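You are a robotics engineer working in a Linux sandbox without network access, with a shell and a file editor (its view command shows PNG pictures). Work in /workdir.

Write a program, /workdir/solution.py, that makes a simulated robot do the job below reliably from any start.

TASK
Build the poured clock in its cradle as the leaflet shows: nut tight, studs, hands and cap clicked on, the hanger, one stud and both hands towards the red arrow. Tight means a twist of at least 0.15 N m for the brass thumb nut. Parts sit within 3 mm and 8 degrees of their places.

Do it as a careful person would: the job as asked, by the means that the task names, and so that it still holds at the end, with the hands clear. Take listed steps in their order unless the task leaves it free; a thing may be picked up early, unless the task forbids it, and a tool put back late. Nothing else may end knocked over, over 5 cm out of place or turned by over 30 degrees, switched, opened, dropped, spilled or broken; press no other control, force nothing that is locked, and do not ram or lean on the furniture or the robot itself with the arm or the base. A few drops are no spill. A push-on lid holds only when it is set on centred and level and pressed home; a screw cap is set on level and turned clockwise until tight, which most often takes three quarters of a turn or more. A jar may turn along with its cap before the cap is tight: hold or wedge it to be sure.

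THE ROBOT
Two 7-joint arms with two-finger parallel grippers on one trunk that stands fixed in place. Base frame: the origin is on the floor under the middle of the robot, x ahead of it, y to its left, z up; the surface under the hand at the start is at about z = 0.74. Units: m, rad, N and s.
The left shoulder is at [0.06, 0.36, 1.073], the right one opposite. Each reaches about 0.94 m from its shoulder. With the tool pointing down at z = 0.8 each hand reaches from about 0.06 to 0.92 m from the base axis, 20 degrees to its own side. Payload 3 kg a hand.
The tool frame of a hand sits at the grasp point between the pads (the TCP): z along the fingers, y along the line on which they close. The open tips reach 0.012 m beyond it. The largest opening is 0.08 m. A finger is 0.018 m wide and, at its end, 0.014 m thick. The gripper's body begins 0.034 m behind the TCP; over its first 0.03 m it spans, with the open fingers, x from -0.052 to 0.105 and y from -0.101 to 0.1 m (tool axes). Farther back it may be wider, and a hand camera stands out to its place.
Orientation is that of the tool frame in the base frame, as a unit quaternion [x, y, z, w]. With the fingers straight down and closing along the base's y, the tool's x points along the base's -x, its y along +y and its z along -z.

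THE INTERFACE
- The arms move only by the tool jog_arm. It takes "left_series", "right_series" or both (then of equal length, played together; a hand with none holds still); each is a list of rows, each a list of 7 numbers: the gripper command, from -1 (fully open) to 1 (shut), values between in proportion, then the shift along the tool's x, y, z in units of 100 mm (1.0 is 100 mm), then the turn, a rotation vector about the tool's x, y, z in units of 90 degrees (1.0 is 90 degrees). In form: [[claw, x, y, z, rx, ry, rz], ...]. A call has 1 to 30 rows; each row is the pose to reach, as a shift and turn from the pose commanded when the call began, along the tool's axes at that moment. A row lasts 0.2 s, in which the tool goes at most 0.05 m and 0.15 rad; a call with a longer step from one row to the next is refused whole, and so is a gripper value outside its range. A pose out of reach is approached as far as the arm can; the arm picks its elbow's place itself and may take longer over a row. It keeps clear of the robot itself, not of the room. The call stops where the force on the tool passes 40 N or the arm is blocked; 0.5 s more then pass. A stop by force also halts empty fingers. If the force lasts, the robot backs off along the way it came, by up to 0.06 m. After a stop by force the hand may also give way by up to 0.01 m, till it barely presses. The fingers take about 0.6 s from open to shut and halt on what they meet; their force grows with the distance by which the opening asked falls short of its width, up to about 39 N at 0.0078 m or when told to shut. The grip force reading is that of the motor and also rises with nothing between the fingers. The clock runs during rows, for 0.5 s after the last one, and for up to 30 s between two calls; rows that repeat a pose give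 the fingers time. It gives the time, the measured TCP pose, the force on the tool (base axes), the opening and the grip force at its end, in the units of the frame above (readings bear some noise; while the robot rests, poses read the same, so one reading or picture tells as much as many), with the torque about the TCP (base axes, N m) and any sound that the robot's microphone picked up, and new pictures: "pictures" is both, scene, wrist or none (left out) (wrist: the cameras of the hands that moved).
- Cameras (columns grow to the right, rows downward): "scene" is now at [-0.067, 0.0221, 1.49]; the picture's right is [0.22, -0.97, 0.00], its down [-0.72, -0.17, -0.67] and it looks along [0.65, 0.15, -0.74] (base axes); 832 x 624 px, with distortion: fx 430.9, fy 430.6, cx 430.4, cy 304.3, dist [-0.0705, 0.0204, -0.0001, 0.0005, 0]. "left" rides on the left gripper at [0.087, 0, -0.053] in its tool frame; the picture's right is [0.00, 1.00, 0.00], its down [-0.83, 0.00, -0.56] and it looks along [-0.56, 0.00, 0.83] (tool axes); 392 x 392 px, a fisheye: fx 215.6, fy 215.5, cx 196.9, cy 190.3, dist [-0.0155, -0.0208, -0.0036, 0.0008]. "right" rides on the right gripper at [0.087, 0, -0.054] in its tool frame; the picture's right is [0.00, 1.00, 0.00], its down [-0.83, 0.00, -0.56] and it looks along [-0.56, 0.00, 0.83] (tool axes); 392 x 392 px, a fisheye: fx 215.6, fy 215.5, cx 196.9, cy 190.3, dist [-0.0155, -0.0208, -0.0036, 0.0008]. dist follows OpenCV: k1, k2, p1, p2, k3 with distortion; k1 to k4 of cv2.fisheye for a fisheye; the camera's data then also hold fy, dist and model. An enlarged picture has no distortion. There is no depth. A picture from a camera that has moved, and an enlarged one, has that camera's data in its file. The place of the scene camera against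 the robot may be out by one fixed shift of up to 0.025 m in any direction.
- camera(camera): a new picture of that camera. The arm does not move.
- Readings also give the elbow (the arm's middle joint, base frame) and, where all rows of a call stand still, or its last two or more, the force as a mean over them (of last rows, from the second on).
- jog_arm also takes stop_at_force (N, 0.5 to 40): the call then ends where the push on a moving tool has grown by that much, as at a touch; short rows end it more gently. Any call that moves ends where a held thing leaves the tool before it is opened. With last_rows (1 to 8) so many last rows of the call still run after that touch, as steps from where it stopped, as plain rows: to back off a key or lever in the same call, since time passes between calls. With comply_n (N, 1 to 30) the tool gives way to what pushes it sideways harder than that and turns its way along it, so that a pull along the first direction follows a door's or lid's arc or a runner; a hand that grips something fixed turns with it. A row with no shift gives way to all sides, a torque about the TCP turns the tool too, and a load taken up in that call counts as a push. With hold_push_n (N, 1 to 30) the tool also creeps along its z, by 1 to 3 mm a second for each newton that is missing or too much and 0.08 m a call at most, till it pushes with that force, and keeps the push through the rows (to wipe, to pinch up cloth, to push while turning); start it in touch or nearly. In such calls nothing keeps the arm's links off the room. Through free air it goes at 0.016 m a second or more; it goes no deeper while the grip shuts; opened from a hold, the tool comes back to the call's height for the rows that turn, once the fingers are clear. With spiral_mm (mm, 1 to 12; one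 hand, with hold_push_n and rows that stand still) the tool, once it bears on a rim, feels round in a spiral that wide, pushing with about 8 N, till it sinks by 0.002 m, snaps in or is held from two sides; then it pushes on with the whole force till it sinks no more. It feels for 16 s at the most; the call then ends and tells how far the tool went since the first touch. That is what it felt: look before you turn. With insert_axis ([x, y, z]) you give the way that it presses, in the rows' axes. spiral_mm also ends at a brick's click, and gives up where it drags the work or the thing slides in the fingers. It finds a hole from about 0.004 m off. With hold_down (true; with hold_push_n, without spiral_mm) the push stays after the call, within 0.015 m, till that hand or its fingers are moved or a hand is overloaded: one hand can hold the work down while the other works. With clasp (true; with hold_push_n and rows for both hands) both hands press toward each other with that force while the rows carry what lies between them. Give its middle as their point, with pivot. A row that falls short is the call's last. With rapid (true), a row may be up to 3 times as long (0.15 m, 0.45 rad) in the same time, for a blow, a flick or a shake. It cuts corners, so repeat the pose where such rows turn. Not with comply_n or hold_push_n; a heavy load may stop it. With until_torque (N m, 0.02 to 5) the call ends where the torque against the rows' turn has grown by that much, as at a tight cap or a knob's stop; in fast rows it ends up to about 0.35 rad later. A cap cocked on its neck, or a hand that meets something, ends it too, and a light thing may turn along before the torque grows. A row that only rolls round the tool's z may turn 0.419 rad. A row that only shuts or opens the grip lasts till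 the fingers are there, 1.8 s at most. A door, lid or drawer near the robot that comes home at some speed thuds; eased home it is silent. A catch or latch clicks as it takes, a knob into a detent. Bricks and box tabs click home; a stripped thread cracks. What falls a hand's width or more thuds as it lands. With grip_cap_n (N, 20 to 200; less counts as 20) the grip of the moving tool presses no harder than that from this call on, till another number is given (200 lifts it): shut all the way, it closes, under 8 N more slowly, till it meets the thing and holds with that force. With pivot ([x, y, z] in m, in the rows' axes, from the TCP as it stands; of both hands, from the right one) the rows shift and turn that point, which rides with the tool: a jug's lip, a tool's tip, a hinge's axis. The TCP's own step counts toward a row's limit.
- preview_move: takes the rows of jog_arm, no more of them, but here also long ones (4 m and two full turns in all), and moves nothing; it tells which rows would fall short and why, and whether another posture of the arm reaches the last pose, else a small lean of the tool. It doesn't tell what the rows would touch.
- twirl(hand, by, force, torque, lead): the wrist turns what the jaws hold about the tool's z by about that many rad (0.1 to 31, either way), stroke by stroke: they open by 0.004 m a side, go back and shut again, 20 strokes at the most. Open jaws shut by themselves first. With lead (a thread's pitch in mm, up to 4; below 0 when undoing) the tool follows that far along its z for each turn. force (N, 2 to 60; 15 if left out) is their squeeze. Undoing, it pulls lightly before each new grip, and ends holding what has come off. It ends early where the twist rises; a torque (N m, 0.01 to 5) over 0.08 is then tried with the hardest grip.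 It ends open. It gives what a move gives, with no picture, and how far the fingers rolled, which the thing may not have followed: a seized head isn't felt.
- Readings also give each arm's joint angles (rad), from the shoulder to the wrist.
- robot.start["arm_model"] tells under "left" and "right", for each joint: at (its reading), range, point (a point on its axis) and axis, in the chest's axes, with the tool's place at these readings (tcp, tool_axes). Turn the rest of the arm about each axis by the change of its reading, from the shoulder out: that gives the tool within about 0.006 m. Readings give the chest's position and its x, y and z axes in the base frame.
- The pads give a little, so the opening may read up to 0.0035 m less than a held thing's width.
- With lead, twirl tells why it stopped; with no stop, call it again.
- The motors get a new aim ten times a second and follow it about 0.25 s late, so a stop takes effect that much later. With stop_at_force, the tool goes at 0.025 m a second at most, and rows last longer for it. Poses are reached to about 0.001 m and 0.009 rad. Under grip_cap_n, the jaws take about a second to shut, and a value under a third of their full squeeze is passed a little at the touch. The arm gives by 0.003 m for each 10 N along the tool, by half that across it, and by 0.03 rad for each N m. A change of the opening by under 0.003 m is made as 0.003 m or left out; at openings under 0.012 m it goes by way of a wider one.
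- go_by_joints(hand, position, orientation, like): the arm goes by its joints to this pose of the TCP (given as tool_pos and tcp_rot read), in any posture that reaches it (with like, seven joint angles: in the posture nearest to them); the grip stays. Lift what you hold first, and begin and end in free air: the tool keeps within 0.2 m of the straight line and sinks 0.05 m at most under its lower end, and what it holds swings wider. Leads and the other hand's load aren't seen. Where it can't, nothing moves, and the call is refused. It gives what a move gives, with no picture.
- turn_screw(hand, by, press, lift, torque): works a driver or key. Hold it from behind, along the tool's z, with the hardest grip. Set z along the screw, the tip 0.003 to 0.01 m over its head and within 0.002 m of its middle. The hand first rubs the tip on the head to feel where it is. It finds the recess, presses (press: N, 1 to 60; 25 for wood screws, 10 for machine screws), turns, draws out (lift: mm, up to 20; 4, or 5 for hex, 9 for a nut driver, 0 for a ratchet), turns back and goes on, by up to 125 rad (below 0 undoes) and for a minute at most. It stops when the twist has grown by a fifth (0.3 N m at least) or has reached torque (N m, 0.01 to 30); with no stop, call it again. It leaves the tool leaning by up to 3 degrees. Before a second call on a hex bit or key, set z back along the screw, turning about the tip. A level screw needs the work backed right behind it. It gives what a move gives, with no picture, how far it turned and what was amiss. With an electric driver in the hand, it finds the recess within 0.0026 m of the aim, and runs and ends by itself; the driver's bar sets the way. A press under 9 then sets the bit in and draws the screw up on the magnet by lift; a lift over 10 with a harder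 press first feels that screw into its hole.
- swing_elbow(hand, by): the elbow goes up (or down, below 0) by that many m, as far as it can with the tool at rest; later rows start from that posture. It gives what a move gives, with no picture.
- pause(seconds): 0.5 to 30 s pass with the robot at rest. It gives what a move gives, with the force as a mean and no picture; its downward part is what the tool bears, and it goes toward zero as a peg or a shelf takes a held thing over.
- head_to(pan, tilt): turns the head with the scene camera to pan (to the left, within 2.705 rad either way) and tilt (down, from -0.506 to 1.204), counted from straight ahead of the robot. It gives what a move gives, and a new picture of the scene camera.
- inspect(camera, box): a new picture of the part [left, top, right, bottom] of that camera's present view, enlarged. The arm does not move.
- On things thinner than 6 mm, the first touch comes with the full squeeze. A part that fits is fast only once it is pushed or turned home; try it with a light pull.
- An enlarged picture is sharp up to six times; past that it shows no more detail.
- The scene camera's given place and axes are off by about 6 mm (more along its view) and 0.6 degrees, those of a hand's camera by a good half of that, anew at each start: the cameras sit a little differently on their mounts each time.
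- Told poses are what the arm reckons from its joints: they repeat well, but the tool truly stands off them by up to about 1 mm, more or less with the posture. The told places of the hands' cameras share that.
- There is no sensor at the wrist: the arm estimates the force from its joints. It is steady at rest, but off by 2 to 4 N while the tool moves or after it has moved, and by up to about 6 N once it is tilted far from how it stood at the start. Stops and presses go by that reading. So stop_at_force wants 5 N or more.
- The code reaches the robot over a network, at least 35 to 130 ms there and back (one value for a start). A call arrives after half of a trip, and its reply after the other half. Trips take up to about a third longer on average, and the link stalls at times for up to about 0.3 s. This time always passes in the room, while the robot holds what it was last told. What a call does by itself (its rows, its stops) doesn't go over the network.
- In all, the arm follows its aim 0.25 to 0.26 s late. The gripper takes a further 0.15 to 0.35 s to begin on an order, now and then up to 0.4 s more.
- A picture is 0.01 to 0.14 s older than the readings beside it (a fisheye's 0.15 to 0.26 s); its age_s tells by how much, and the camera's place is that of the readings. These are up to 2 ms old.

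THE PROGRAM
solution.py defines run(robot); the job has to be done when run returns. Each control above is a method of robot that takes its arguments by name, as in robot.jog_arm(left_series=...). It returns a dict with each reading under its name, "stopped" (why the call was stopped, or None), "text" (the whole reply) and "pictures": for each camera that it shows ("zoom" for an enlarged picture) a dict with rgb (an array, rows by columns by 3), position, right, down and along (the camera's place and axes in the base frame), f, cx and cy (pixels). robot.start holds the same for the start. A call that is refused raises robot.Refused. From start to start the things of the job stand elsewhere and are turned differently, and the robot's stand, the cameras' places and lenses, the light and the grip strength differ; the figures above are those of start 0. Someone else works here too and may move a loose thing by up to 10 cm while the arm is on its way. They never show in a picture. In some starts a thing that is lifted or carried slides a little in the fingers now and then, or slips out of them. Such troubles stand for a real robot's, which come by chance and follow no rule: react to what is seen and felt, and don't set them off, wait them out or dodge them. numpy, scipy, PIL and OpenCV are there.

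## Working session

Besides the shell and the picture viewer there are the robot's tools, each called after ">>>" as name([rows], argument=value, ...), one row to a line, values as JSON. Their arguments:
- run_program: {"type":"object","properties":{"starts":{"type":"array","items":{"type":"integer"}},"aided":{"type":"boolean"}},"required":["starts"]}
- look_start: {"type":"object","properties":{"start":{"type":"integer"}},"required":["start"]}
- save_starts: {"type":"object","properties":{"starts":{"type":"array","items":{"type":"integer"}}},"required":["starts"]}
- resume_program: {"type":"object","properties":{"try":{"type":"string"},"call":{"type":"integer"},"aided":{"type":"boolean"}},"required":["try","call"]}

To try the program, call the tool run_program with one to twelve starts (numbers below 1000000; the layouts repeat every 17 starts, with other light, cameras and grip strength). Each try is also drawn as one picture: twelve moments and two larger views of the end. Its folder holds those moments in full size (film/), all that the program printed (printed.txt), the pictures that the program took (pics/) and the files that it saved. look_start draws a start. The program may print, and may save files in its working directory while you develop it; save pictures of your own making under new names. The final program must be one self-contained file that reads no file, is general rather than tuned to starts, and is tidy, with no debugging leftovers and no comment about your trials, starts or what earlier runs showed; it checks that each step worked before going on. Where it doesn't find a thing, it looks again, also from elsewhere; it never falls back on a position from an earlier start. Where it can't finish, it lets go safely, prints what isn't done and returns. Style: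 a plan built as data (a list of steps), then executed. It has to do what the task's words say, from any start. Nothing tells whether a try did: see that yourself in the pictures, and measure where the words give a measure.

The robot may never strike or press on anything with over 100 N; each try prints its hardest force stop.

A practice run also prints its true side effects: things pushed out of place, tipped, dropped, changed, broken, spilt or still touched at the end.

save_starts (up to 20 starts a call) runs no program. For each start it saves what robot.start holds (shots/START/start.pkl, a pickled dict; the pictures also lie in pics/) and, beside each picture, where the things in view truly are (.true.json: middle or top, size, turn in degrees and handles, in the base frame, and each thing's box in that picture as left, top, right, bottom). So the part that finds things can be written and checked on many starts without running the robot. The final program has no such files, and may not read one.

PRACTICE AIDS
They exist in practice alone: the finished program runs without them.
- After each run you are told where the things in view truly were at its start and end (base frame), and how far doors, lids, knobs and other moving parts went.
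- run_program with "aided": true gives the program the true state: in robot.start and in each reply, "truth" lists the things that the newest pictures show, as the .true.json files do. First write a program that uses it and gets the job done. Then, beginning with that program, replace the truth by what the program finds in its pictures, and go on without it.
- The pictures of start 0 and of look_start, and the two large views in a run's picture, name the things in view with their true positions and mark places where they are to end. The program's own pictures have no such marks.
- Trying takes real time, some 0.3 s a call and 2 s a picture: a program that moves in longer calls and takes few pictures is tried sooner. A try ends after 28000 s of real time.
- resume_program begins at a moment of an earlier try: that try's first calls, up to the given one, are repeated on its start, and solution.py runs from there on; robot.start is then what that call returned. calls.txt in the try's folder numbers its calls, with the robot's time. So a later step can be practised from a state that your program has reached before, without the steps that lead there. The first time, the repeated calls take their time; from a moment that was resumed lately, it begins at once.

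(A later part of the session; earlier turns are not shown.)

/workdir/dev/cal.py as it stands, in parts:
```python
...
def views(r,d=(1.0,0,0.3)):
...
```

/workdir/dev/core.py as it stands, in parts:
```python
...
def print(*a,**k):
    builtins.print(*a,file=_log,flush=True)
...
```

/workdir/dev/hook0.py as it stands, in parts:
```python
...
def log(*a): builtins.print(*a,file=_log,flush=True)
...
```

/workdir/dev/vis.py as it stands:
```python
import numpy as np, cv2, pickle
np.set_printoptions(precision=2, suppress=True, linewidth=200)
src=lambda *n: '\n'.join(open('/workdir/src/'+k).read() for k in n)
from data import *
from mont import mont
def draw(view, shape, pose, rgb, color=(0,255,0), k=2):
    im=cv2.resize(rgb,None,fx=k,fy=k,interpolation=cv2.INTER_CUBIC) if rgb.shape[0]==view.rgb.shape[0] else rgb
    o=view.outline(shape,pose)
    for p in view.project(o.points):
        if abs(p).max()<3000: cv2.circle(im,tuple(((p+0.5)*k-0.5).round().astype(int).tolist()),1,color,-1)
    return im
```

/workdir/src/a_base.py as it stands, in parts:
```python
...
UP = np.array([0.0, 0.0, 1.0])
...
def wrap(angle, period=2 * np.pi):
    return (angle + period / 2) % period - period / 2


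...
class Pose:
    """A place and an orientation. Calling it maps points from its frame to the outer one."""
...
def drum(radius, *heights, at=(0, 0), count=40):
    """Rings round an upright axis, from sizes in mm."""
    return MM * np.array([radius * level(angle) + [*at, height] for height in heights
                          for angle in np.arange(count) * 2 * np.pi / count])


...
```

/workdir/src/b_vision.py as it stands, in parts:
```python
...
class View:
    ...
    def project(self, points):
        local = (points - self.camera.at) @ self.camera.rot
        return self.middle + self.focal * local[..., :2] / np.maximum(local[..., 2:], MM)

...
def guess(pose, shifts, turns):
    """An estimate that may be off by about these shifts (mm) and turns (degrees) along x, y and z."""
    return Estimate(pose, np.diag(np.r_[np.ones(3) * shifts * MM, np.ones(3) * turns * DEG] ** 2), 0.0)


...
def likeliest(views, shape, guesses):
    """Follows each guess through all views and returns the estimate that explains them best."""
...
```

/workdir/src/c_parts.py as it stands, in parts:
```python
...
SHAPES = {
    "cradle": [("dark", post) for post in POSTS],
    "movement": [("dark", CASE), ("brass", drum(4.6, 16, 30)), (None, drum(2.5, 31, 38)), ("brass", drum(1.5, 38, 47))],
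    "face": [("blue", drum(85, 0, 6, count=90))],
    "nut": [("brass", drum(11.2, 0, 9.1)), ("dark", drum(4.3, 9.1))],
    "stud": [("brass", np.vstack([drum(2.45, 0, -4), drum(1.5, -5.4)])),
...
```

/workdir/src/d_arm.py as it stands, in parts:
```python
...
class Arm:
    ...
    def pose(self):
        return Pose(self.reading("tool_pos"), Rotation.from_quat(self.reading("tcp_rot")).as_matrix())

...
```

View /tmp/m.png

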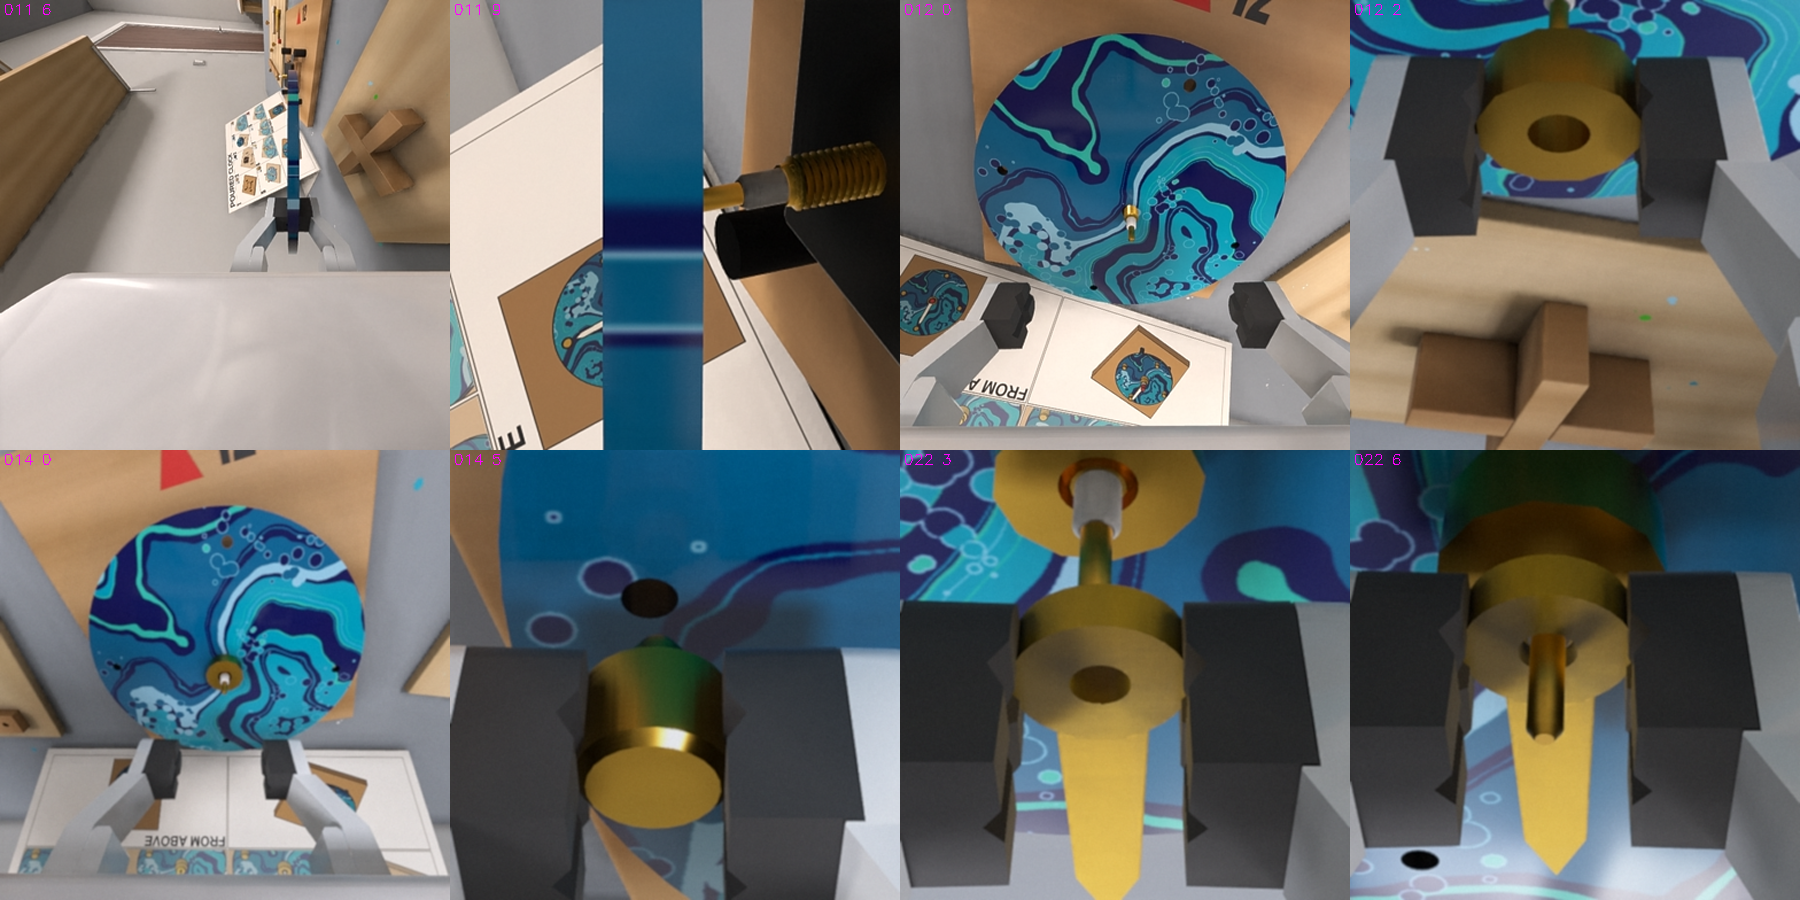

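```bash
cd /workdir/dev; for r in 004_start0 005_start12 006_start5 007_start5; do echo == $r; ls ../runs/$r | tr '\n' ' '; [ -f ../runs/$r/log.txt ] && W=170 ./lg ../runs/$r | grep -i -E "touch|probe|hull" | head -24; done; cat > t10.py <<'EOF'
from cal import *
for r in RUNS[:14]:
    P=views(r); V=[p['view'] for p in P if p['tag']=='poured']; t=[p['thing'] for p in P if p['tag']=='poured'][0]
    e=likeliest(V,SHAPES['face'],[guess(Pose(np.array(t['centre'])-.003*UP),5,(.3,.3,.01))]); out=[]
    for v in V:
        best=[]
        for R in np.arange(68,74,.5):
            px=v.project(e.pose(drum(R,6,count=720))).astype(np.float32); b=cv2.remap(cv2.GaussianBlur(v.rgb[...,2],(0,0),1.5),px[None],None,cv2.INTER_LINEAR)[0]
            prof=np.sort(np.log(b).reshape(4,-1),0)[:3].mean(0); prof=sum(np.roll(prof,k) for k in range(-2,3))/5
            best.append((prof.min(),R,wrap(prof.argmin()*.5-t['yaw'],90),np.sort(prof)[14]-prof.min()))
        out.append(np.array(min(best)))
    print(num(r),*out)
EOF
python3 t10.py
```

```text
== 004_start0
calls.txt film film.png log.txt pics pics.pkl printed.txt solution.py == 005_start12
calls.txt film film.png log.txt pics printed.txt solution.py == 006_start5
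calls.txt film film.png log.txt pics printed.txt solution.py 3 PROBE [34. 0. 0.] 0.0 r [ 0.5 -0.0008 0.7525] e [ 0. -0.8 12.5] a [34.3 -0. -0.1] F [2.0, -0.1, 0.1] w 0.0 2.1  stopped in row 14 (right hand): the force on the tool pa
6 PROBE [34. 0. 0.] 0.08 r [ 0.4995 -0.0003 0.7522] e [-0.5 -0.3 12.2] a [34.4 -0. 0. ] F [-1.1, -2.3, 0.7] w 0.08 0.1  stopped in row 13 (right hand): the force on the t
9 PROBE [34. 20. 0.] 0.013 r [ 0.5003 -0. 0.7545] e [ 0.3 -0. 14.5] a [34.3 20.1 -0.2] F [-0.8, -1.0, 1.0] w 0.0134 0.1  stopped in row 13 (right hand): touch
12 PROBE [34. 30. 0.] 0.013 r [0.5002 0.001 0.7554] e [ 0.2 1. 15.4] a [34.5 30.2 -0. ] F [0.0, -0.9, 1.9] w 0.0134 0.1  stopped in row 14 (right hand): touch
15 PROBE [34. 40. 0.] 0.013 r [0.5006 0.0002 0.8166] e [ 0.6 0.2 76.6] a [34.5 39.8 0. ] F [0.3, -0.3, 0.1] w 0.0134 0.0 right hand out of reach, approached as far as the
19 PROBE [34. 55. 0.] 0.013 r [0.5008 0.0013 0.8722] e [ 0.8 1.3 132.2] a [34.7 43.7 -0.3] F [0.3, 0.1, 1.6] w 0.0134 0.0 right hand out of reach, approached as far as th
23 PROBE [214. -40. 0.] 0.013 r [ 0.5001 -0.0003 0.7549] e [ 0.1 -0.3 14.9] a [214. -40.3 -0. ] F [1.1, 1.0, 1.2] w 0.0134 0.1  stopped in row 13 (right hand): touch
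26 PROBE [214. -55. 0.] 0.013 r [ 0.5002 -0.0005 0.7869] e [ 0.2 -0.5 46.9] a [214.4 -55.1 0.1] F [-1.6, -1.6, 1.3] w 0.0134 0.1 right hand out of reach, approached as fa
29 PROBE [214. -70. 0.] 0.013 r [0.5004 0.0005 0.8695] e [ 0.4 0.5 129.5] a [214.8 -61.9 0.4] F [-3.1, -1.8, 1.2] w 0.0134 0.0 right hand out of reach, approached as far 
== 007_start5
calls.txt film film.png log.txt pics pics.pkl printed.txt solution.py 4 PROBE [0, 0, -30] 0.006 l [ 0.4306 -0.0496 0.7594] e [ 0.6 0.4 14.4] a [ -0.1 0. -30. ] F [-0.9, 0.6, 2.1] w 0.006 0.0 stopped in row 11 (left hand): touch
8 PROBE [0, 0, -50] 0.006 l [ 0.4291 -0.0513 0.789 ] e [-0.9 -1.3 38.1] a [ 0.2 -0.1 -49.8] F [-3.3, -1.0, 2.9] w 0.006 0.1 stopped in row 13 (left hand): touch
12 PROBE [0, 0, -60] 0.006 l [ 0.4298 -0.0494 0.8047] e [-0.2 0.6 43.9] a [ 0.1 -0.2 -59.3] F [-3.6, 0.2, 2.5] w 0.006 0.1 stopped in row 10 (left hand): touch
16 PROBE [0, 0, -70] 0.006 l [ 0.4304 -0.0497 0.8195] e [ 0.4 0.3 43.2] a [ -0.2 0.1 -69.9] F [-7.6, 8.0, 19.7] w 0.006 0.1 stopped in row 10 (left hand): touch
21 PROBE [0, 0, -70] 0.08 l [ 0.4299 -0.0512 0.8196] e [-0. -1.1 43.3] a [ 0.2 0.1 -69.8] F [-1.2, -0.3, 1.9] w 0.08 0.1 stopped in row 11 (left hand): touch
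26 PROBE [0, 0, -50] 0.08 l [ 0.4294 -0.0505 0.7893] e [-0.6 -0.5 38.4] a [ 0. 0.1 -50.1] F [-1.9, 0.4, 2.2] w 0.0799 0.1 stopped in row 13 (left hand): touch
30 PROBE [-90, 35, 0] 0.013 l [ 0.4296 -0.0503 0.7551] e [-0.4 -0.3 10.1] a [-90.1 35.1 0. ] F [-2.7, 1.6, 0.7] w 0.0134 0.1 stopped in row 18 (left hand): touch
34 PROBE [-90, 45, 0] 0.013 l [ 0.4298 -0.0501 0.7729] e [-0.2 -0.1 27.9] a [-90.1 45.1 0.2] F [-2.2, 1.4, -0.2] w 0.0134 0.1 stopped in row 16 (left hand): touch
39 PROBE [-90, 60, 0] 0.013 l [ 0.4304 -0.0494 0.7994] e [ 0.4 0.6 34.4] a [-89.6 59.7 -0. ] F [-4.3, -0.2, 1.9] w 0.0134 0.0 stopped in row 16 (left hand): touch
44 PROBE [90, -45, 0] 0.013 l [ 0.4306 -0.0508 0.7549] e [ 0.6 -0.8 9.9] a [ 89.7 -45.1 -0.3] F [-2.3, -0.7, 1.8] w 0.0134 0.0 stopped in row 11 (left hand): touch
48 PROBE [90, -60, 0] 0.013 l [ 0.4304 -0.0494 0.7622] e [ 0.4 0.6 17.2] a [ 90.2 -59.8 0.4] F [-3.0, 0.0, 3.2] w 0.0134 0.0 stopped in row 11 (left hand): touch
52 PROBE [90, -75, 0] 0.013 l [ 0.4299 -0.0507 0.7787] e [-0.1 -0.7 33.7] a [ 89.7 -75.1 -0.2] F [-3.9, -1.3, 2.2] w 0.0134 0.0 stopped in row 10 (left hand): touch
57 PROBE [90, -88, 0] 0.013 l [ 0.4303 -0.0503 0.7905] e [ 0.3 -0.3 45.5] a [ 95.2 -88.1 5.2] F [-2.0, -1.9, 1.1] w 0.0134 0.1 stopped in row 10 (left hand): touch
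64 PROBE [-180, 0, 60] 0.006 l [ 0.4308 -0.0496 0.8056] e [ 0.8 0.4 44.8] a [-180.1 -0.2 59.9] F [-3.1, 0.6, 3.9] w 0.0068 0.1 stopped in row 9 (left hand): touch
68 PROBE [-180, 0, 70] 0.006 l [ 0.4303 -0.0501 0.8192] e [ 0.4 -0.1 44.3] a [-180.2 0.4 69.6] F [-4.2, 0.9, 0.7] w 0.0068 0.0 stopped in row 10 (left hand): touch
0 [ 4.22 71.5   0.5   0.26] [ 4.11 71.5   0.    0.26]
11 [ 4.08 71.5  -0.5   0.51] [ 4.1  71.5  -0.5   0.43]
18 [ 4.19 71.    0.5   0.44] [ 4.24 71.    0.5   0.37]
19 [ 4.28 71.5   0.    0.31] [ 4.24 71.5   0.    0.26]
20 [ 3.9  71.5   0.    0.49] [ 3.7  71.5  -0.5   0.49]
21 [ 4.19 71.5   0.5   0.39] [ 4.18 71.    0.5   0.33]
22 [ 4.04 71.5   0.5   0.47] [ 4.04 71.5   0.5   0.45]
23 [ 4.24 71.    0.    0.46] [ 4.04 71.    0.    0.45]
24 [ 4.07 71.5   0.    0.38] [ 4.02 71.5   0.    0.35]
25 [ 4.04 71.    0.    0.41] [ 4.03 71.   -0.5   0.37]
26 [ 4.05 71.5   0.5   0.44] [ 4.03 71.5   0.5   0.44]
27 [ 4.16 71.    0.    0.44] [ 4.05 71.    0.    0.46]
29 [ 4.22 71.5   0.5   0.42] [ 4.09 71.    0.5   0.43]
32 [ 4.23 71.5   0.    0.41] [ 4.09 71.5   0.    0.35]
```

```bash
cd /workdir/dev; tail -n +1 e11.py | cut -c1-260; W=200 ./lg ../runs/021_start4 | tail -22; cat ../runs/021_start4/printed.txt | tail -3
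```

```text
def vec(a): return np.array([np.cos(a),np.sin(a),0])
def run(robot):
    b=Bot(robot); L,R=b.left,b.right; s=robot.start
    nest=np.array([0.7085,0.0405,0]); hf=rad(-90)
    def show(h,c,tag,r,name):
        p=b.look(h,np.array(c),r,tag); T=[t for t in p['truth'] if name in t['name'] and t['centre'][2]>0.78 and t['centre'][2]<0.85]; print(tag,[(t['centre'],t['tilt'],t['yaw']) for t in T]); return T[0] if T else None
    try:
        R.width=0.07
        R.go([0.708,-0.031,0.83],[0],width=0.03); R.go([0.708,-0.031,0.808],step=0.005); R.go(width=0)
        for i in range(4):
            r=R.go(R.p+[0,0,0.0015],hold=1,free=False,tag='pull');  show('right',R.p+[0,0.0,-0.008],'done',0.06,'')
    finally: b.save()
1 r [ 0.7074 -0.0305 0.8299] e [-0.6 0.5 -0.1] a [ 0.1 0.1 -0. ] F [0.6, 0.4, -0.7] w 0.0295 0.1
2 r [ 0.7081 -0.0307 0.808 ] e [0.1 0.3 0. ] a [ 0.1 0.1 -0. ] F [0.4, 0.2, 0.5] w 0.0295 0.1
3 r [ 0.7081 -0.0306 0.8079] e [ 0.1 0.3 -0.1] a [ 0.1 0.1 -0. ] F [0.4, 0.1, 0.5] w 0.0113 46.9
4 pull r [ 0.708 -0.0309 0.8091] e [-0. -0.1 -0.4] a [ 0.1 0.1 -0. ] F [-0.1, 0.0, -0.3] w 0.0113 46.8
done [([0.701, 0.037, 0.794], 0, 104.0), ([0.709, 0.04, 0.789], 0, -91.0), ([0.71, 0.04, 0.796], 0, 52.0), ([0.708, -0.031, 0.796], 0, 103.0)]
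6 pull r [ 0.7079 -0.0307 0.8103] e [-0.1 0.1 -0.7] a [ 0.1 0.1 -0. ] F [0.3, -0.3, -0.7] w 0.0113 46.8
done [([0.701, 0.037, 0.794], 0, 104.0), ([0.709, 0.04, 0.789], 0, -91.0), ([0.71, 0.04, 0.796], 0, 52.0), ([0.708, -0.031, 0.798], 0, 103.0)]
8 pull r [ 0.7081 -0.0309 0.8127] e [ 0. -0.1 0.2] a [ 0.1 0.1 -0. ] F [0.7, 0.3, -1.8] w 0.0113 47.4
done [([0.701, 0.037, 0.794], 0, 104.0), ([0.709, 0.04, 0.789], 0, -91.0), ([0.71, 0.04, 0.796], 0, 52.0), ([0.708, -0.031, 0.8], 0, 103.0)]
10 pull r [ 0.7082 -0.0308 0.8137] e [ 0.2 0. -0.3] a [ 0.1 0.1 -0. ] F [1.2, 0.2, -2.1] w 0.0113 47.0
done [([0.701, 0.037, 0.794], 0, 104.0), ([0.709, 0.04, 0.789], 0, -91.0), ([0.71, 0.04, 0.796], 0, 52.0), ([0.708, -0.031, 0.801], 0, 103.0)]
```

```bash
cd /workdir; ls -la . src dev runs | head -150; cat src/a_base.py
```

```text
.:
total 48
drwxr-xr-x  8 agent agent  4096 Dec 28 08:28 .
drwxr-xr-x 22 root  root   4096 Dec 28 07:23 ..
drwxr-xr-x  2 agent agent  4096 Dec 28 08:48 dev
drwxr-xr-x  2 agent agent  4096 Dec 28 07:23 pics
drwxr-xr-x 40 agent agent  4096 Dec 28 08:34 runs
drwxr-xr-x 19 agent agent  4096 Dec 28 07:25 shots
-rw-r--r--  1 agent agent 15179 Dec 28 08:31 solution.py
drwxr-xr-x  2 agent agent  4096 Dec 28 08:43 src
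drwxr-xr-x  3 agent agent  4096 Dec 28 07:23 start0

dev:
total 148
drwxr-xr-x 2 agent agent 4096 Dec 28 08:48 .
drwxr-xr-x 8 agent agent 4096 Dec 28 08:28 ..
-rw-r--r-- 1 agent agent 1298 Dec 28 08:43 cal.py
-rw-r--r-- 1 agent agent 4575 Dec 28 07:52 core.py
-rw-r--r-- 1 agent agent  243 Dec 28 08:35 data.py
-rw-r--r-- 1 agent agent 1651 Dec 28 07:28 e1.py
-rw-r--r-- 1 agent agent 1103 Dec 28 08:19 e10.py
-rw-r--r-- 1 agent agent  719 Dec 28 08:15 e11.py
-rw-r--r-- 1 agent agent 1286 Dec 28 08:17 e12.py
-rw-r--r-- 1 agent agent  768 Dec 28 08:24 e13.py
-rw-r--r-- 1 agent agent 1168 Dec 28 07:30 e2.py
-rw-r--r-- 1 agent agent 1923 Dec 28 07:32 e3.py
-rw-r--r-- 1 agent agent 1024 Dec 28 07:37 e4.py
-rw-r--r-- 1 agent agent 4058 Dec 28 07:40 e5.py
-rw-r--r-- 1 agent agent 3312 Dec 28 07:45 e6.py
-rw-r--r-- 1 agent agent 1614 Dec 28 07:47 e7.py
-rw-r--r-- 1 agent agent  894 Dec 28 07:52 e8.py
-rw-r--r-- 1 agent agent 1601 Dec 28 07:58 e9.py
-rw-r--r-- 1 agent agent 3312 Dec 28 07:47 face_ok.py
-rw-r--r-- 1 agent agent 3955 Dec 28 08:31 hook0.py
-rw-r--r-- 1 agent agent 1312 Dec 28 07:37 kin.py
-rwxr-xr-x 1 agent agent  265 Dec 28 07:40 lg
-rw-r--r-- 1 agent agent 2621 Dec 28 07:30 lib0.py
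-rw-r--r-- 1 agent agent  776 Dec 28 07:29 mont.py
-rw-r--r-- 1 agent agent  547 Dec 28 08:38 t1.py
-rw-r--r-- 1 agent agent  767 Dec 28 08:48 t10.py
-rw-r--r-- 1 agent agent 2515 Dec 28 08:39 t2.py
-rw-r--r-- 1 agent agent 1346 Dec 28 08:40 t3.py
-rw-r--r-- 1 agent agent 1913 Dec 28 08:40 t4.py
-rw-r--r-- 1 agent agent  769 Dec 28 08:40 t5.py
-rw-r--r-- 1 agent agent 3206 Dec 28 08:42 t6.py
-rw-r--r-- 1 agent agent 1998 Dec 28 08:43 t7.py
-rw-r--r-- 1 agent agent 1406 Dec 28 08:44 t8.py
-rw-r--r-- 1 agent agent 1791 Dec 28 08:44 t9.py
-rw-r--r-- 1 agent agent  562 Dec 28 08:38 vis.py

runs:
total 160
drwxr-xr-x 40 agent agent 4096 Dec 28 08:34 .
drwxr-xr-x  8 agent agent 4096 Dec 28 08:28 ..
drwxr-xr-x  4 agent agent 4096 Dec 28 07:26 002_start0
drwxr-xr-x  4 agent agent 4096 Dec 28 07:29 003_start0
drwxr-xr-x  4 agent agent 4096 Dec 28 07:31 004_start0
drwxr-xr-x  4 agent agent 4096 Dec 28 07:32 005_start12
drwxr-xr-x  4 agent agent 4096 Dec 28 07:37 006_start5
drwxr-xr-x  4 agent agent 4096 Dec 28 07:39 007_start5
drwxr-xr-x  4 agent agent 4096 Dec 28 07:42 008_start4
drwxr-xr-x  4 agent agent 4096 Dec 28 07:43 009_start4
drwxr-xr-x  4 agent agent 4096 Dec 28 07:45 010_start4
drwxr-xr-x  4 agent agent 4096 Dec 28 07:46 011_start4
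drwxr-xr-x  4 agent agent 4096 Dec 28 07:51 012_start4
drwxr-xr-x  4 agent agent 4096 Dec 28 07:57 013_start4
drwxr-xr-x  4 agent agent 4096 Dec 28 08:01 014_start4
drwxr-xr-x  4 agent agent 4096 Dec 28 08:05 015_start4
drwxr-xr-x  4 agent agent 4096 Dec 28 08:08 016_start4
drwxr-xr-x  4 agent agent 4096 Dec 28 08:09 017_start4
drwxr-xr-x  4 agent agent 4096 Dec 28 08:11 018_start4
drwxr-xr-x  4 agent agent 4096 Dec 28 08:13 019_start4
drwxr-xr-x  4 agent agent 4096 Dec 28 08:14 020_start4
drwxr-xr-x  4 agent agent 4096 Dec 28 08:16 021_start4
drwxr-xr-x  4 agent agent 4096 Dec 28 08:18 022_start4
drwxr-xr-x  4 agent agent 4096 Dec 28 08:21 023_start4
drwxr-xr-x  4 agent agent 4096 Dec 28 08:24 024_start0
drwxr-xr-x  4 agent agent 4096 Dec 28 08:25 024_start11
drwxr-xr-x  4 agent agent 4096 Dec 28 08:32 025_start0
drwxr-xr-x  4 agent agent 4096 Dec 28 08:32 025_start11
drwxr-xr-x  4 agent agent 4096 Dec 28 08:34 026_start18
drwxr-xr-x  4 agent agent 4096 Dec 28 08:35 026_start19
drwxr-xr-x  4 agent agent 4096 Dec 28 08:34 026_start20
drwxr-xr-x  4 agent agent 4096 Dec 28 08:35 026_start21
drwxr-xr-x  4 agent agent 4096 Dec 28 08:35 026_start22
drwxr-xr-x  4 agent agent 4096 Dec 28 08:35 026_start23
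drwxr-xr-x  4 agent agent 4096 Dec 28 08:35 026_start24
drwxr-xr-x  4 agent agent 4096 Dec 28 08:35 026_start25
drwxr-xr-x  4 agent agent 4096 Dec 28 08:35 026_start26
drwxr-xr-x  4 agent agent 4096 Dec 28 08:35 026_start27
drwxr-xr-x  4 agent agent 4096 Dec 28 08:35 026_start29
drwxr-xr-x  4 agent agent 4096 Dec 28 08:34 026_start32

src:
total 40
drwxr-xr-x 2 agent agent 4096 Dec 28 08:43 .
drwxr-xr-x 8 agent agent 4096 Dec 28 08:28 ..
-rw-r--r-- 1 agent agent 2680 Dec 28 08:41 a_base.py
-rw-r--r-- 1 agent agent 8256 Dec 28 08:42 b_vision.py
-rw-r--r-- 1 agent agent 1798 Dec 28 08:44 c_parts.py
-rw-r--r-- 1 agent agent 8556 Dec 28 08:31 d_arm.py
"""Builds the poured clock in its cradle, in the order of the leaflet.

The head camera finds the things roughly, the hand cameras measure them, and a small planner picks
the arm and the grasp for each part. Lengths are in m; the sizes of the parts are written in mm.
"""
from collections import namedtuple
from itertools import accumulate, product

import cv2
import numpy as np
from scipy.optimize import least_squares
from scipy.spatial.transform import Rotation

MM = 0.001
DEG = np.pi / 180
UP = np.array([0.0, 0.0, 1.0])
DOWN = np.diag([-1.0, 1.0, -1.0])  # a tool that points down, its camera towards the robot
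norm = np.linalg.norm


class Trouble(Exception):
    """A step did not go as it should and has to be tried again."""


# ---------------------------------------------------------------- geometry

def turn(x=0.0, y=0.0, z=0.0):
    """The matrix of a rotation vector."""
    return cv2.Rodrigues(np.array([x, y, z], float))[0]


def rotvec(rot):
    return Rotation.from_matrix(rot).as_rotvec()


def level(angle):
    """The level unit vector at this angle."""
    return np.array([np.cos(angle), np.sin(angle), 0.0])


def bearing(vector):
    return np.arctan2(vector[1], vector[0])


def wrap(angle, period=2 * np.pi):
    return (angle + period / 2) % period - period / 2


def attitude(heading, lean=0.0):
    """A tool whose camera looks along the heading and whose fingers lean that way."""
    return turn(z=heading) @ turn(y=-lean) @ DOWN


class Pose:
    """A place and an orientation. Calling it maps points from its frame to the outer one."""

    def __init__(self, at=(0, 0, 0), rot=np.eye(3)):
        self.at, self.rot = np.array(at, float), np.array(rot, float)

    def __call__(self, points):
        return np.asarray(points) @ self.rot.T + self.at

    def __matmul__(self, other):
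        return Pose(self(other.at), self.rot @ other.rot)

    def __add__(self, shift):
        return Pose(self.at + shift, self.rot)

    @property
    def inverse(self):
        return Pose(-self.at @ self.rot, self.rot.T)

    @property
    def yaw(self):
        return bearing(self.rot[:, 0])

    @property
    def tilt(self):
        return np.arccos(np.clip(self.rot[2, 2], -1, 1))


def flat(at, yaw=0.0):
    return Pose(at, turn(z=yaw))


def drum(radius, *heights, at=(0, 0), count=40):
    """Rings round an upright axis, from sizes in mm."""
    return MM * np.array([radius * level(angle) + [*at, height] for height in heights
                          for angle in np.arange(count) * 2 * np.pi / count])


def block(xs, ys, zs):
    """All points of a grid, from sizes in mm."""
    return MM * np.array(list(product(xs, ys, zs)), float)
```

```bash
cd /workdir; cat src/b_vision.py src/c_parts.py
```

```text
# ---------------------------------------------------------------- measuring in pictures

CUES = {  # each is high on one kind of surface, whatever the light
    "brass": lambda r, g, b: 1 - b / np.maximum(r, g),
    "red": lambda r, g, b: 1 - g / r,
    "white": lambda r, g, b: np.log(np.minimum(r, b)),
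    "dark": lambda r, g, b: -0.5 * np.log(r + g + b),
    "blue": lambda r, g, b: np.minimum((b - r) / (b + r), 0.3),
    "hole": lambda r, g, b: -0.5 * np.log(b),
}
Outline = namedtuple("Outline", "points normals cues")
Estimate = namedtuple("Estimate", "pose cov support")  # support: the share of the outline seen on edges


class View:
    """An enlarged picture and its camera."""

    def __init__(self, picture):
        self.camera = Pose(picture["position"], np.array([picture["right"], picture["down"], picture["along"]]).T)
        self.focal, self.middle = picture["f"], np.array([picture["cx"], picture["cy"]])
        self.rgb = cv2.GaussianBlur(picture["rgb"].astype(np.float32), (0, 0), 0.8) + 2
        self.maps = {}

    def project(self, points):
        local = (points - self.camera.at) @ self.camera.rot
        return self.middle + self.focal * local[..., :2] / np.maximum(local[..., 2:], MM)

    def hit(self, pixel, height):
        """Where the ray of a pixel comes to this height."""
        ray = self.camera.rot @ np.r_[(pixel - self.middle) / self.focal, 1]
        return self.camera.at + ray * (height - self.camera.at[2]) / ray[2]

    def pixel_size(self, point):
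        return self.camera.inverse(point)[2] / self.focal

    def slopes(self, outline, pose):
        """How far each point of an outline moves outward (pixels) with the shifts and turns of the pose."""
        moves = (self.project(outline.points + 1e-5 * np.eye(3)[:, None]) - self.project(outline.points)) / 1e-5
        shifts = (moves * outline.normals).sum(2).T
        return np.hstack([shifts, np.cross(outline.points - pose.at, shifts)])

    def rim(self, solid):
        """The corners of a convex solid that make its silhouette, in order and closed."""
        order = cv2.convexHull(self.project(solid).astype(np.float32), returnPoints=False)[:, 0]
        return solid[np.r_[order, order[0]]]

    def blank(self, solids):
        """Rules out what these convex solids hide."""
        for solid in solids:
            cv2.fillConvexPoly(self.rgb, self.project(self.rim(solid)).round().astype(np.int32), (np.nan,) * 3)
        self.maps = {}

    def outline(self, shape, pose, spacing=4):
        """Points along the edges of a shape: convex solids (or bare edges) with their cues, front ones last."""
        rims = [self.rim(pose(solid)) if len(solid) > 2 else pose(solid) for _, solid in shape]
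        corners = [self.project(rim) for rim in rims]
        sides = [np.diff(ring, axis=0) for ring in corners]
        outward = [side[:, ::-1] * [1, -1] / (norm(side, axis=1, keepdims=True) + 1e-9) for side in sides]
        found = []
        for index, (cue, _) in enumerate(shape):
            way = np.r_[0, np.cumsum(norm(sides[index], axis=1))]
            marks = np.arange(spacing / 2, min(way[-1], 4000) if cue else 0, spacing)
            points = np.array([np.interp(marks, way, column) for column in rims[index].T]).T
            seen = np.ones(len(marks), bool)
            for other, (other_cue, solid) in enumerate(shape):
                if len(solid) > 2 and (other > index or other < index and other_cue == cue):
                    beyond = self.project(points) @ outward[other].T - (corners[other][1:] * outward[other]).sum(1)
                    seen &= beyond.max(1) > 1.5
            normals = outward[index][np.searchsorted(way, marks[seen]) - 1]
            found.append((points[seen], normals, np.full(len(normals), cue or "")))
        return Outline(*(np.concatenate(column) for column in zip(*found)))

    def contrast(self, outline, pixels, gap):
        """The cue inside less the cue outside, at a row of pixels for each point. NaN where hidden."""
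        values = np.zeros(pixels.shape[:2])
        for cue in set(outline.cues):
            if cue not in self.maps:
                self.maps[cue] = CUES[cue](*cv2.split(self.rgb))
            own = outline.cues == cue
            for sign in (1, -1):
                spots = (pixels[own] - sign * gap * outline.normals[own, None]).astype(np.float32)
                values[own] += sign * cv2.remap(self.maps[cue], spots, None, cv2.INTER_LINEAR, borderValue=np.nan)
        return values

    def edges(self, outline, reach):
        """For each point of an outline, how far out the best edge lies (pixels) and how clear it is."""
        offsets = np.arange(-reach - 1, reach + 2)
        pixels = self.project(outline.points)[:, None] + offsets[:, None] * outline.normals[:, None]
        profile = self.contrast(outline, pixels, 1.5)
        visible = np.isfinite(profile[:, reach - 1:reach + 4]).all(1)
        profile = np.nan_to_num(profile)
        best = (profile * (1 - 0.6 * (offsets / (reach + 1)) ** 2))[:, 1:-1].argmax(1) + 1
        before, peak, after = (profile[np.arange(len(best)), best + step] for step in (-1, 0, 1))
        fraction = np.clip(0.5 * (after - before) / np.maximum(2 * peak - before - after, 1e-6), -1, 1)
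        return offsets[best] + fraction, np.clip((peak - 0.02) / 0.06, 0, 1) * visible, visible


def guess(pose, shifts, turns):
    """An estimate that may be off by about these shifts (mm) and turns (degrees) along x, y and z."""
    return Estimate(pose, np.diag(np.r_[np.ones(3) * shifts * MM, np.ones(3) * turns * DEG] ** 2), 0.0)


def nudged(pose, change):
    return Pose(pose.at + change[:3], turn(*change[3:]) @ pose.rot)


def search(view, shape, estimate):
    """Tries a grid of likely poses. Returns the one with the most contrast and the grid's step in pixels."""
    pose, root = estimate.pose, np.linalg.cholesky(estimate.cov)
    outline = view.outline(shape, pose, 6)
    _, sigmas, axes = np.linalg.svd(view.slopes(outline, pose) @ root, full_matrices=False)
    sigmas *= np.sqrt(2 / len(outline.points))
    step = 2
    while np.prod(2 * np.round(2.8 * sigmas / step) + 1) > 5000:
        step *= 1.1
    counts = np.round(2.8 * sigmas / step)
    grid = np.array(list(product(*(np.arange(-count, count + 1) for count in counts)))) * step / (sigmas + 1e-9)
    changes = grid @ axes @ root.T
    points = outline.points[:, None] + changes[:, :3] + np.cross(changes[:, 3:], outline.points[:, None] - pose.at)
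    scores = np.clip(np.nan_to_num(view.contrast(outline, view.project(points), step)), -0.3, 0.3).sum(0)
    return nudged(pose, changes[(scores * (1 - 0.012 * (grid ** 2).sum(1))).argmax()]), step


def observe(view, shape, estimate):
    """Improves an estimate by pulling the outline of the shape onto the edges in a view."""
    prior = estimate.cov + guess(None, 0.3, 0.05).cov
    pose, step = search(view, shape, estimate._replace(cov=prior))
    stiffness = np.linalg.inv(prior)
    for reach in np.geomspace(max(2.5 * step, 1.5 * MM / view.pixel_size(pose.at)), 4, 7).round().astype(int):
        outline = view.outline(shape, pose)
        offsets, clear, visible = view.edges(outline, reach)
        slopes = view.slopes(outline, pose)
        weights = clear / (1 + (offsets / (0.4 * reach)) ** 2) ** 2 * 25 / (visible.sum() + 25)
        cov = np.linalg.inv(stiffness + slopes.T @ (weights[:, None] * slopes))
        back = np.r_[estimate.pose.at - pose.at, rotvec(estimate.pose.rot @ pose.rot.T)]
        pose = nudged(pose, cov @ (slopes.T @ (weights * offsets) + stiffness @ back))
    return Estimate(pose, cov, (clear / (1 + (offsets / 1.5) ** 4)).sum() / (visible.sum() + 5))


def likeliest(views, shape, guesses):
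    """Follows each guess through all views and returns the estimate that explains them best."""
    results = []
    for first in guesses:
        steps = list(accumulate(views, lambda estimate, view: observe(view, shape, estimate), initial=first))[1:]
        moved = steps[-1].pose.at - first.pose.at
        support = np.mean([step.support for step in steps])
        results.append((support - 0.005 * moved[2] ** 2 / first.cov[2, 2], steps[-1]._replace(support=support)))
    return max(results, key=lambda result: result[0])[1]


# ---------------------------------------------------------------- the parts

# A part's frame has its origin in the middle of the underside (for a stud: of its head), z along the shaft
# and x towards the hanger, the arrow or the tip.

def pointer(cue, length):
    blade = np.vstack([block([x], [-half, half], [1.5, 4]) for x, half in ((4, 4.5), (length - 8, 3.5), (length, 0))])
    return [(cue, blade), (cue, drum(8.2, 0, 4))]


def facing_sides():
    """The edges of both finger pads, fully open, as their own camera sees them (tool frame)."""
    edges = MM * np.array([[(9.3, 41.5, 9.35), (9.3, 46.5, 9.35)], [(9.7, 48.75, 8.3), (9.7, 48.9, -4.2)],
                           [(8.5, 48, -5.7), (-6.5, 47.85, -5.7)], [(-7.6, 46, -5.63), (-7.6, 42, -5.63)]])
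    return [("dark", (edge * [1, side, 1])[::side]) for edge in edges for side in (1, -1)]


PADS = facing_sides()
CASE = np.vstack([block([-27.7, 27.7], [-26.5, 26.5], [1, 14.6]), block([-26.5, 26.5], [-27.7, 27.7], [1, 14.6]),
                  block([-26.5, 26.5], [-26.5, 26.5], [0, 15.7])])
HANGER = block([28, 46], [-8, 8], [0, 2])
POSTS = [drum(6.7, 21, 45.6, at=corner) for corner in product((-50, 50), repeat=2)]
SHAPES = {
    "cradle": [("dark", post) for post in POSTS],
    "movement": [("dark", CASE), ("brass", drum(4.6, 16, 30)), (None, drum(2.5, 31, 38)), ("brass", drum(1.5, 38, 47))],
    "face": [("blue", drum(85, 0, 6, count=90))],
    "nut": [("brass", drum(11.2, 0, 9.1)), ("dark", drum(4.3, 9.1))],
    "stud": [("brass", np.vstack([drum(2.45, 0, -4), drum(1.5, -5.4)])),
             ("brass", np.vstack([drum(6.42, 0, 8), drum(5.7, 8.7)]))],
    "yellow hand": pointer("brass", 42.7),
    "white hand": pointer("white", 60.8),
    "cap": [("red", np.vstack([drum(6.46, 0.1, 8.1), drum(5.8, 8.75)]))],
}
```

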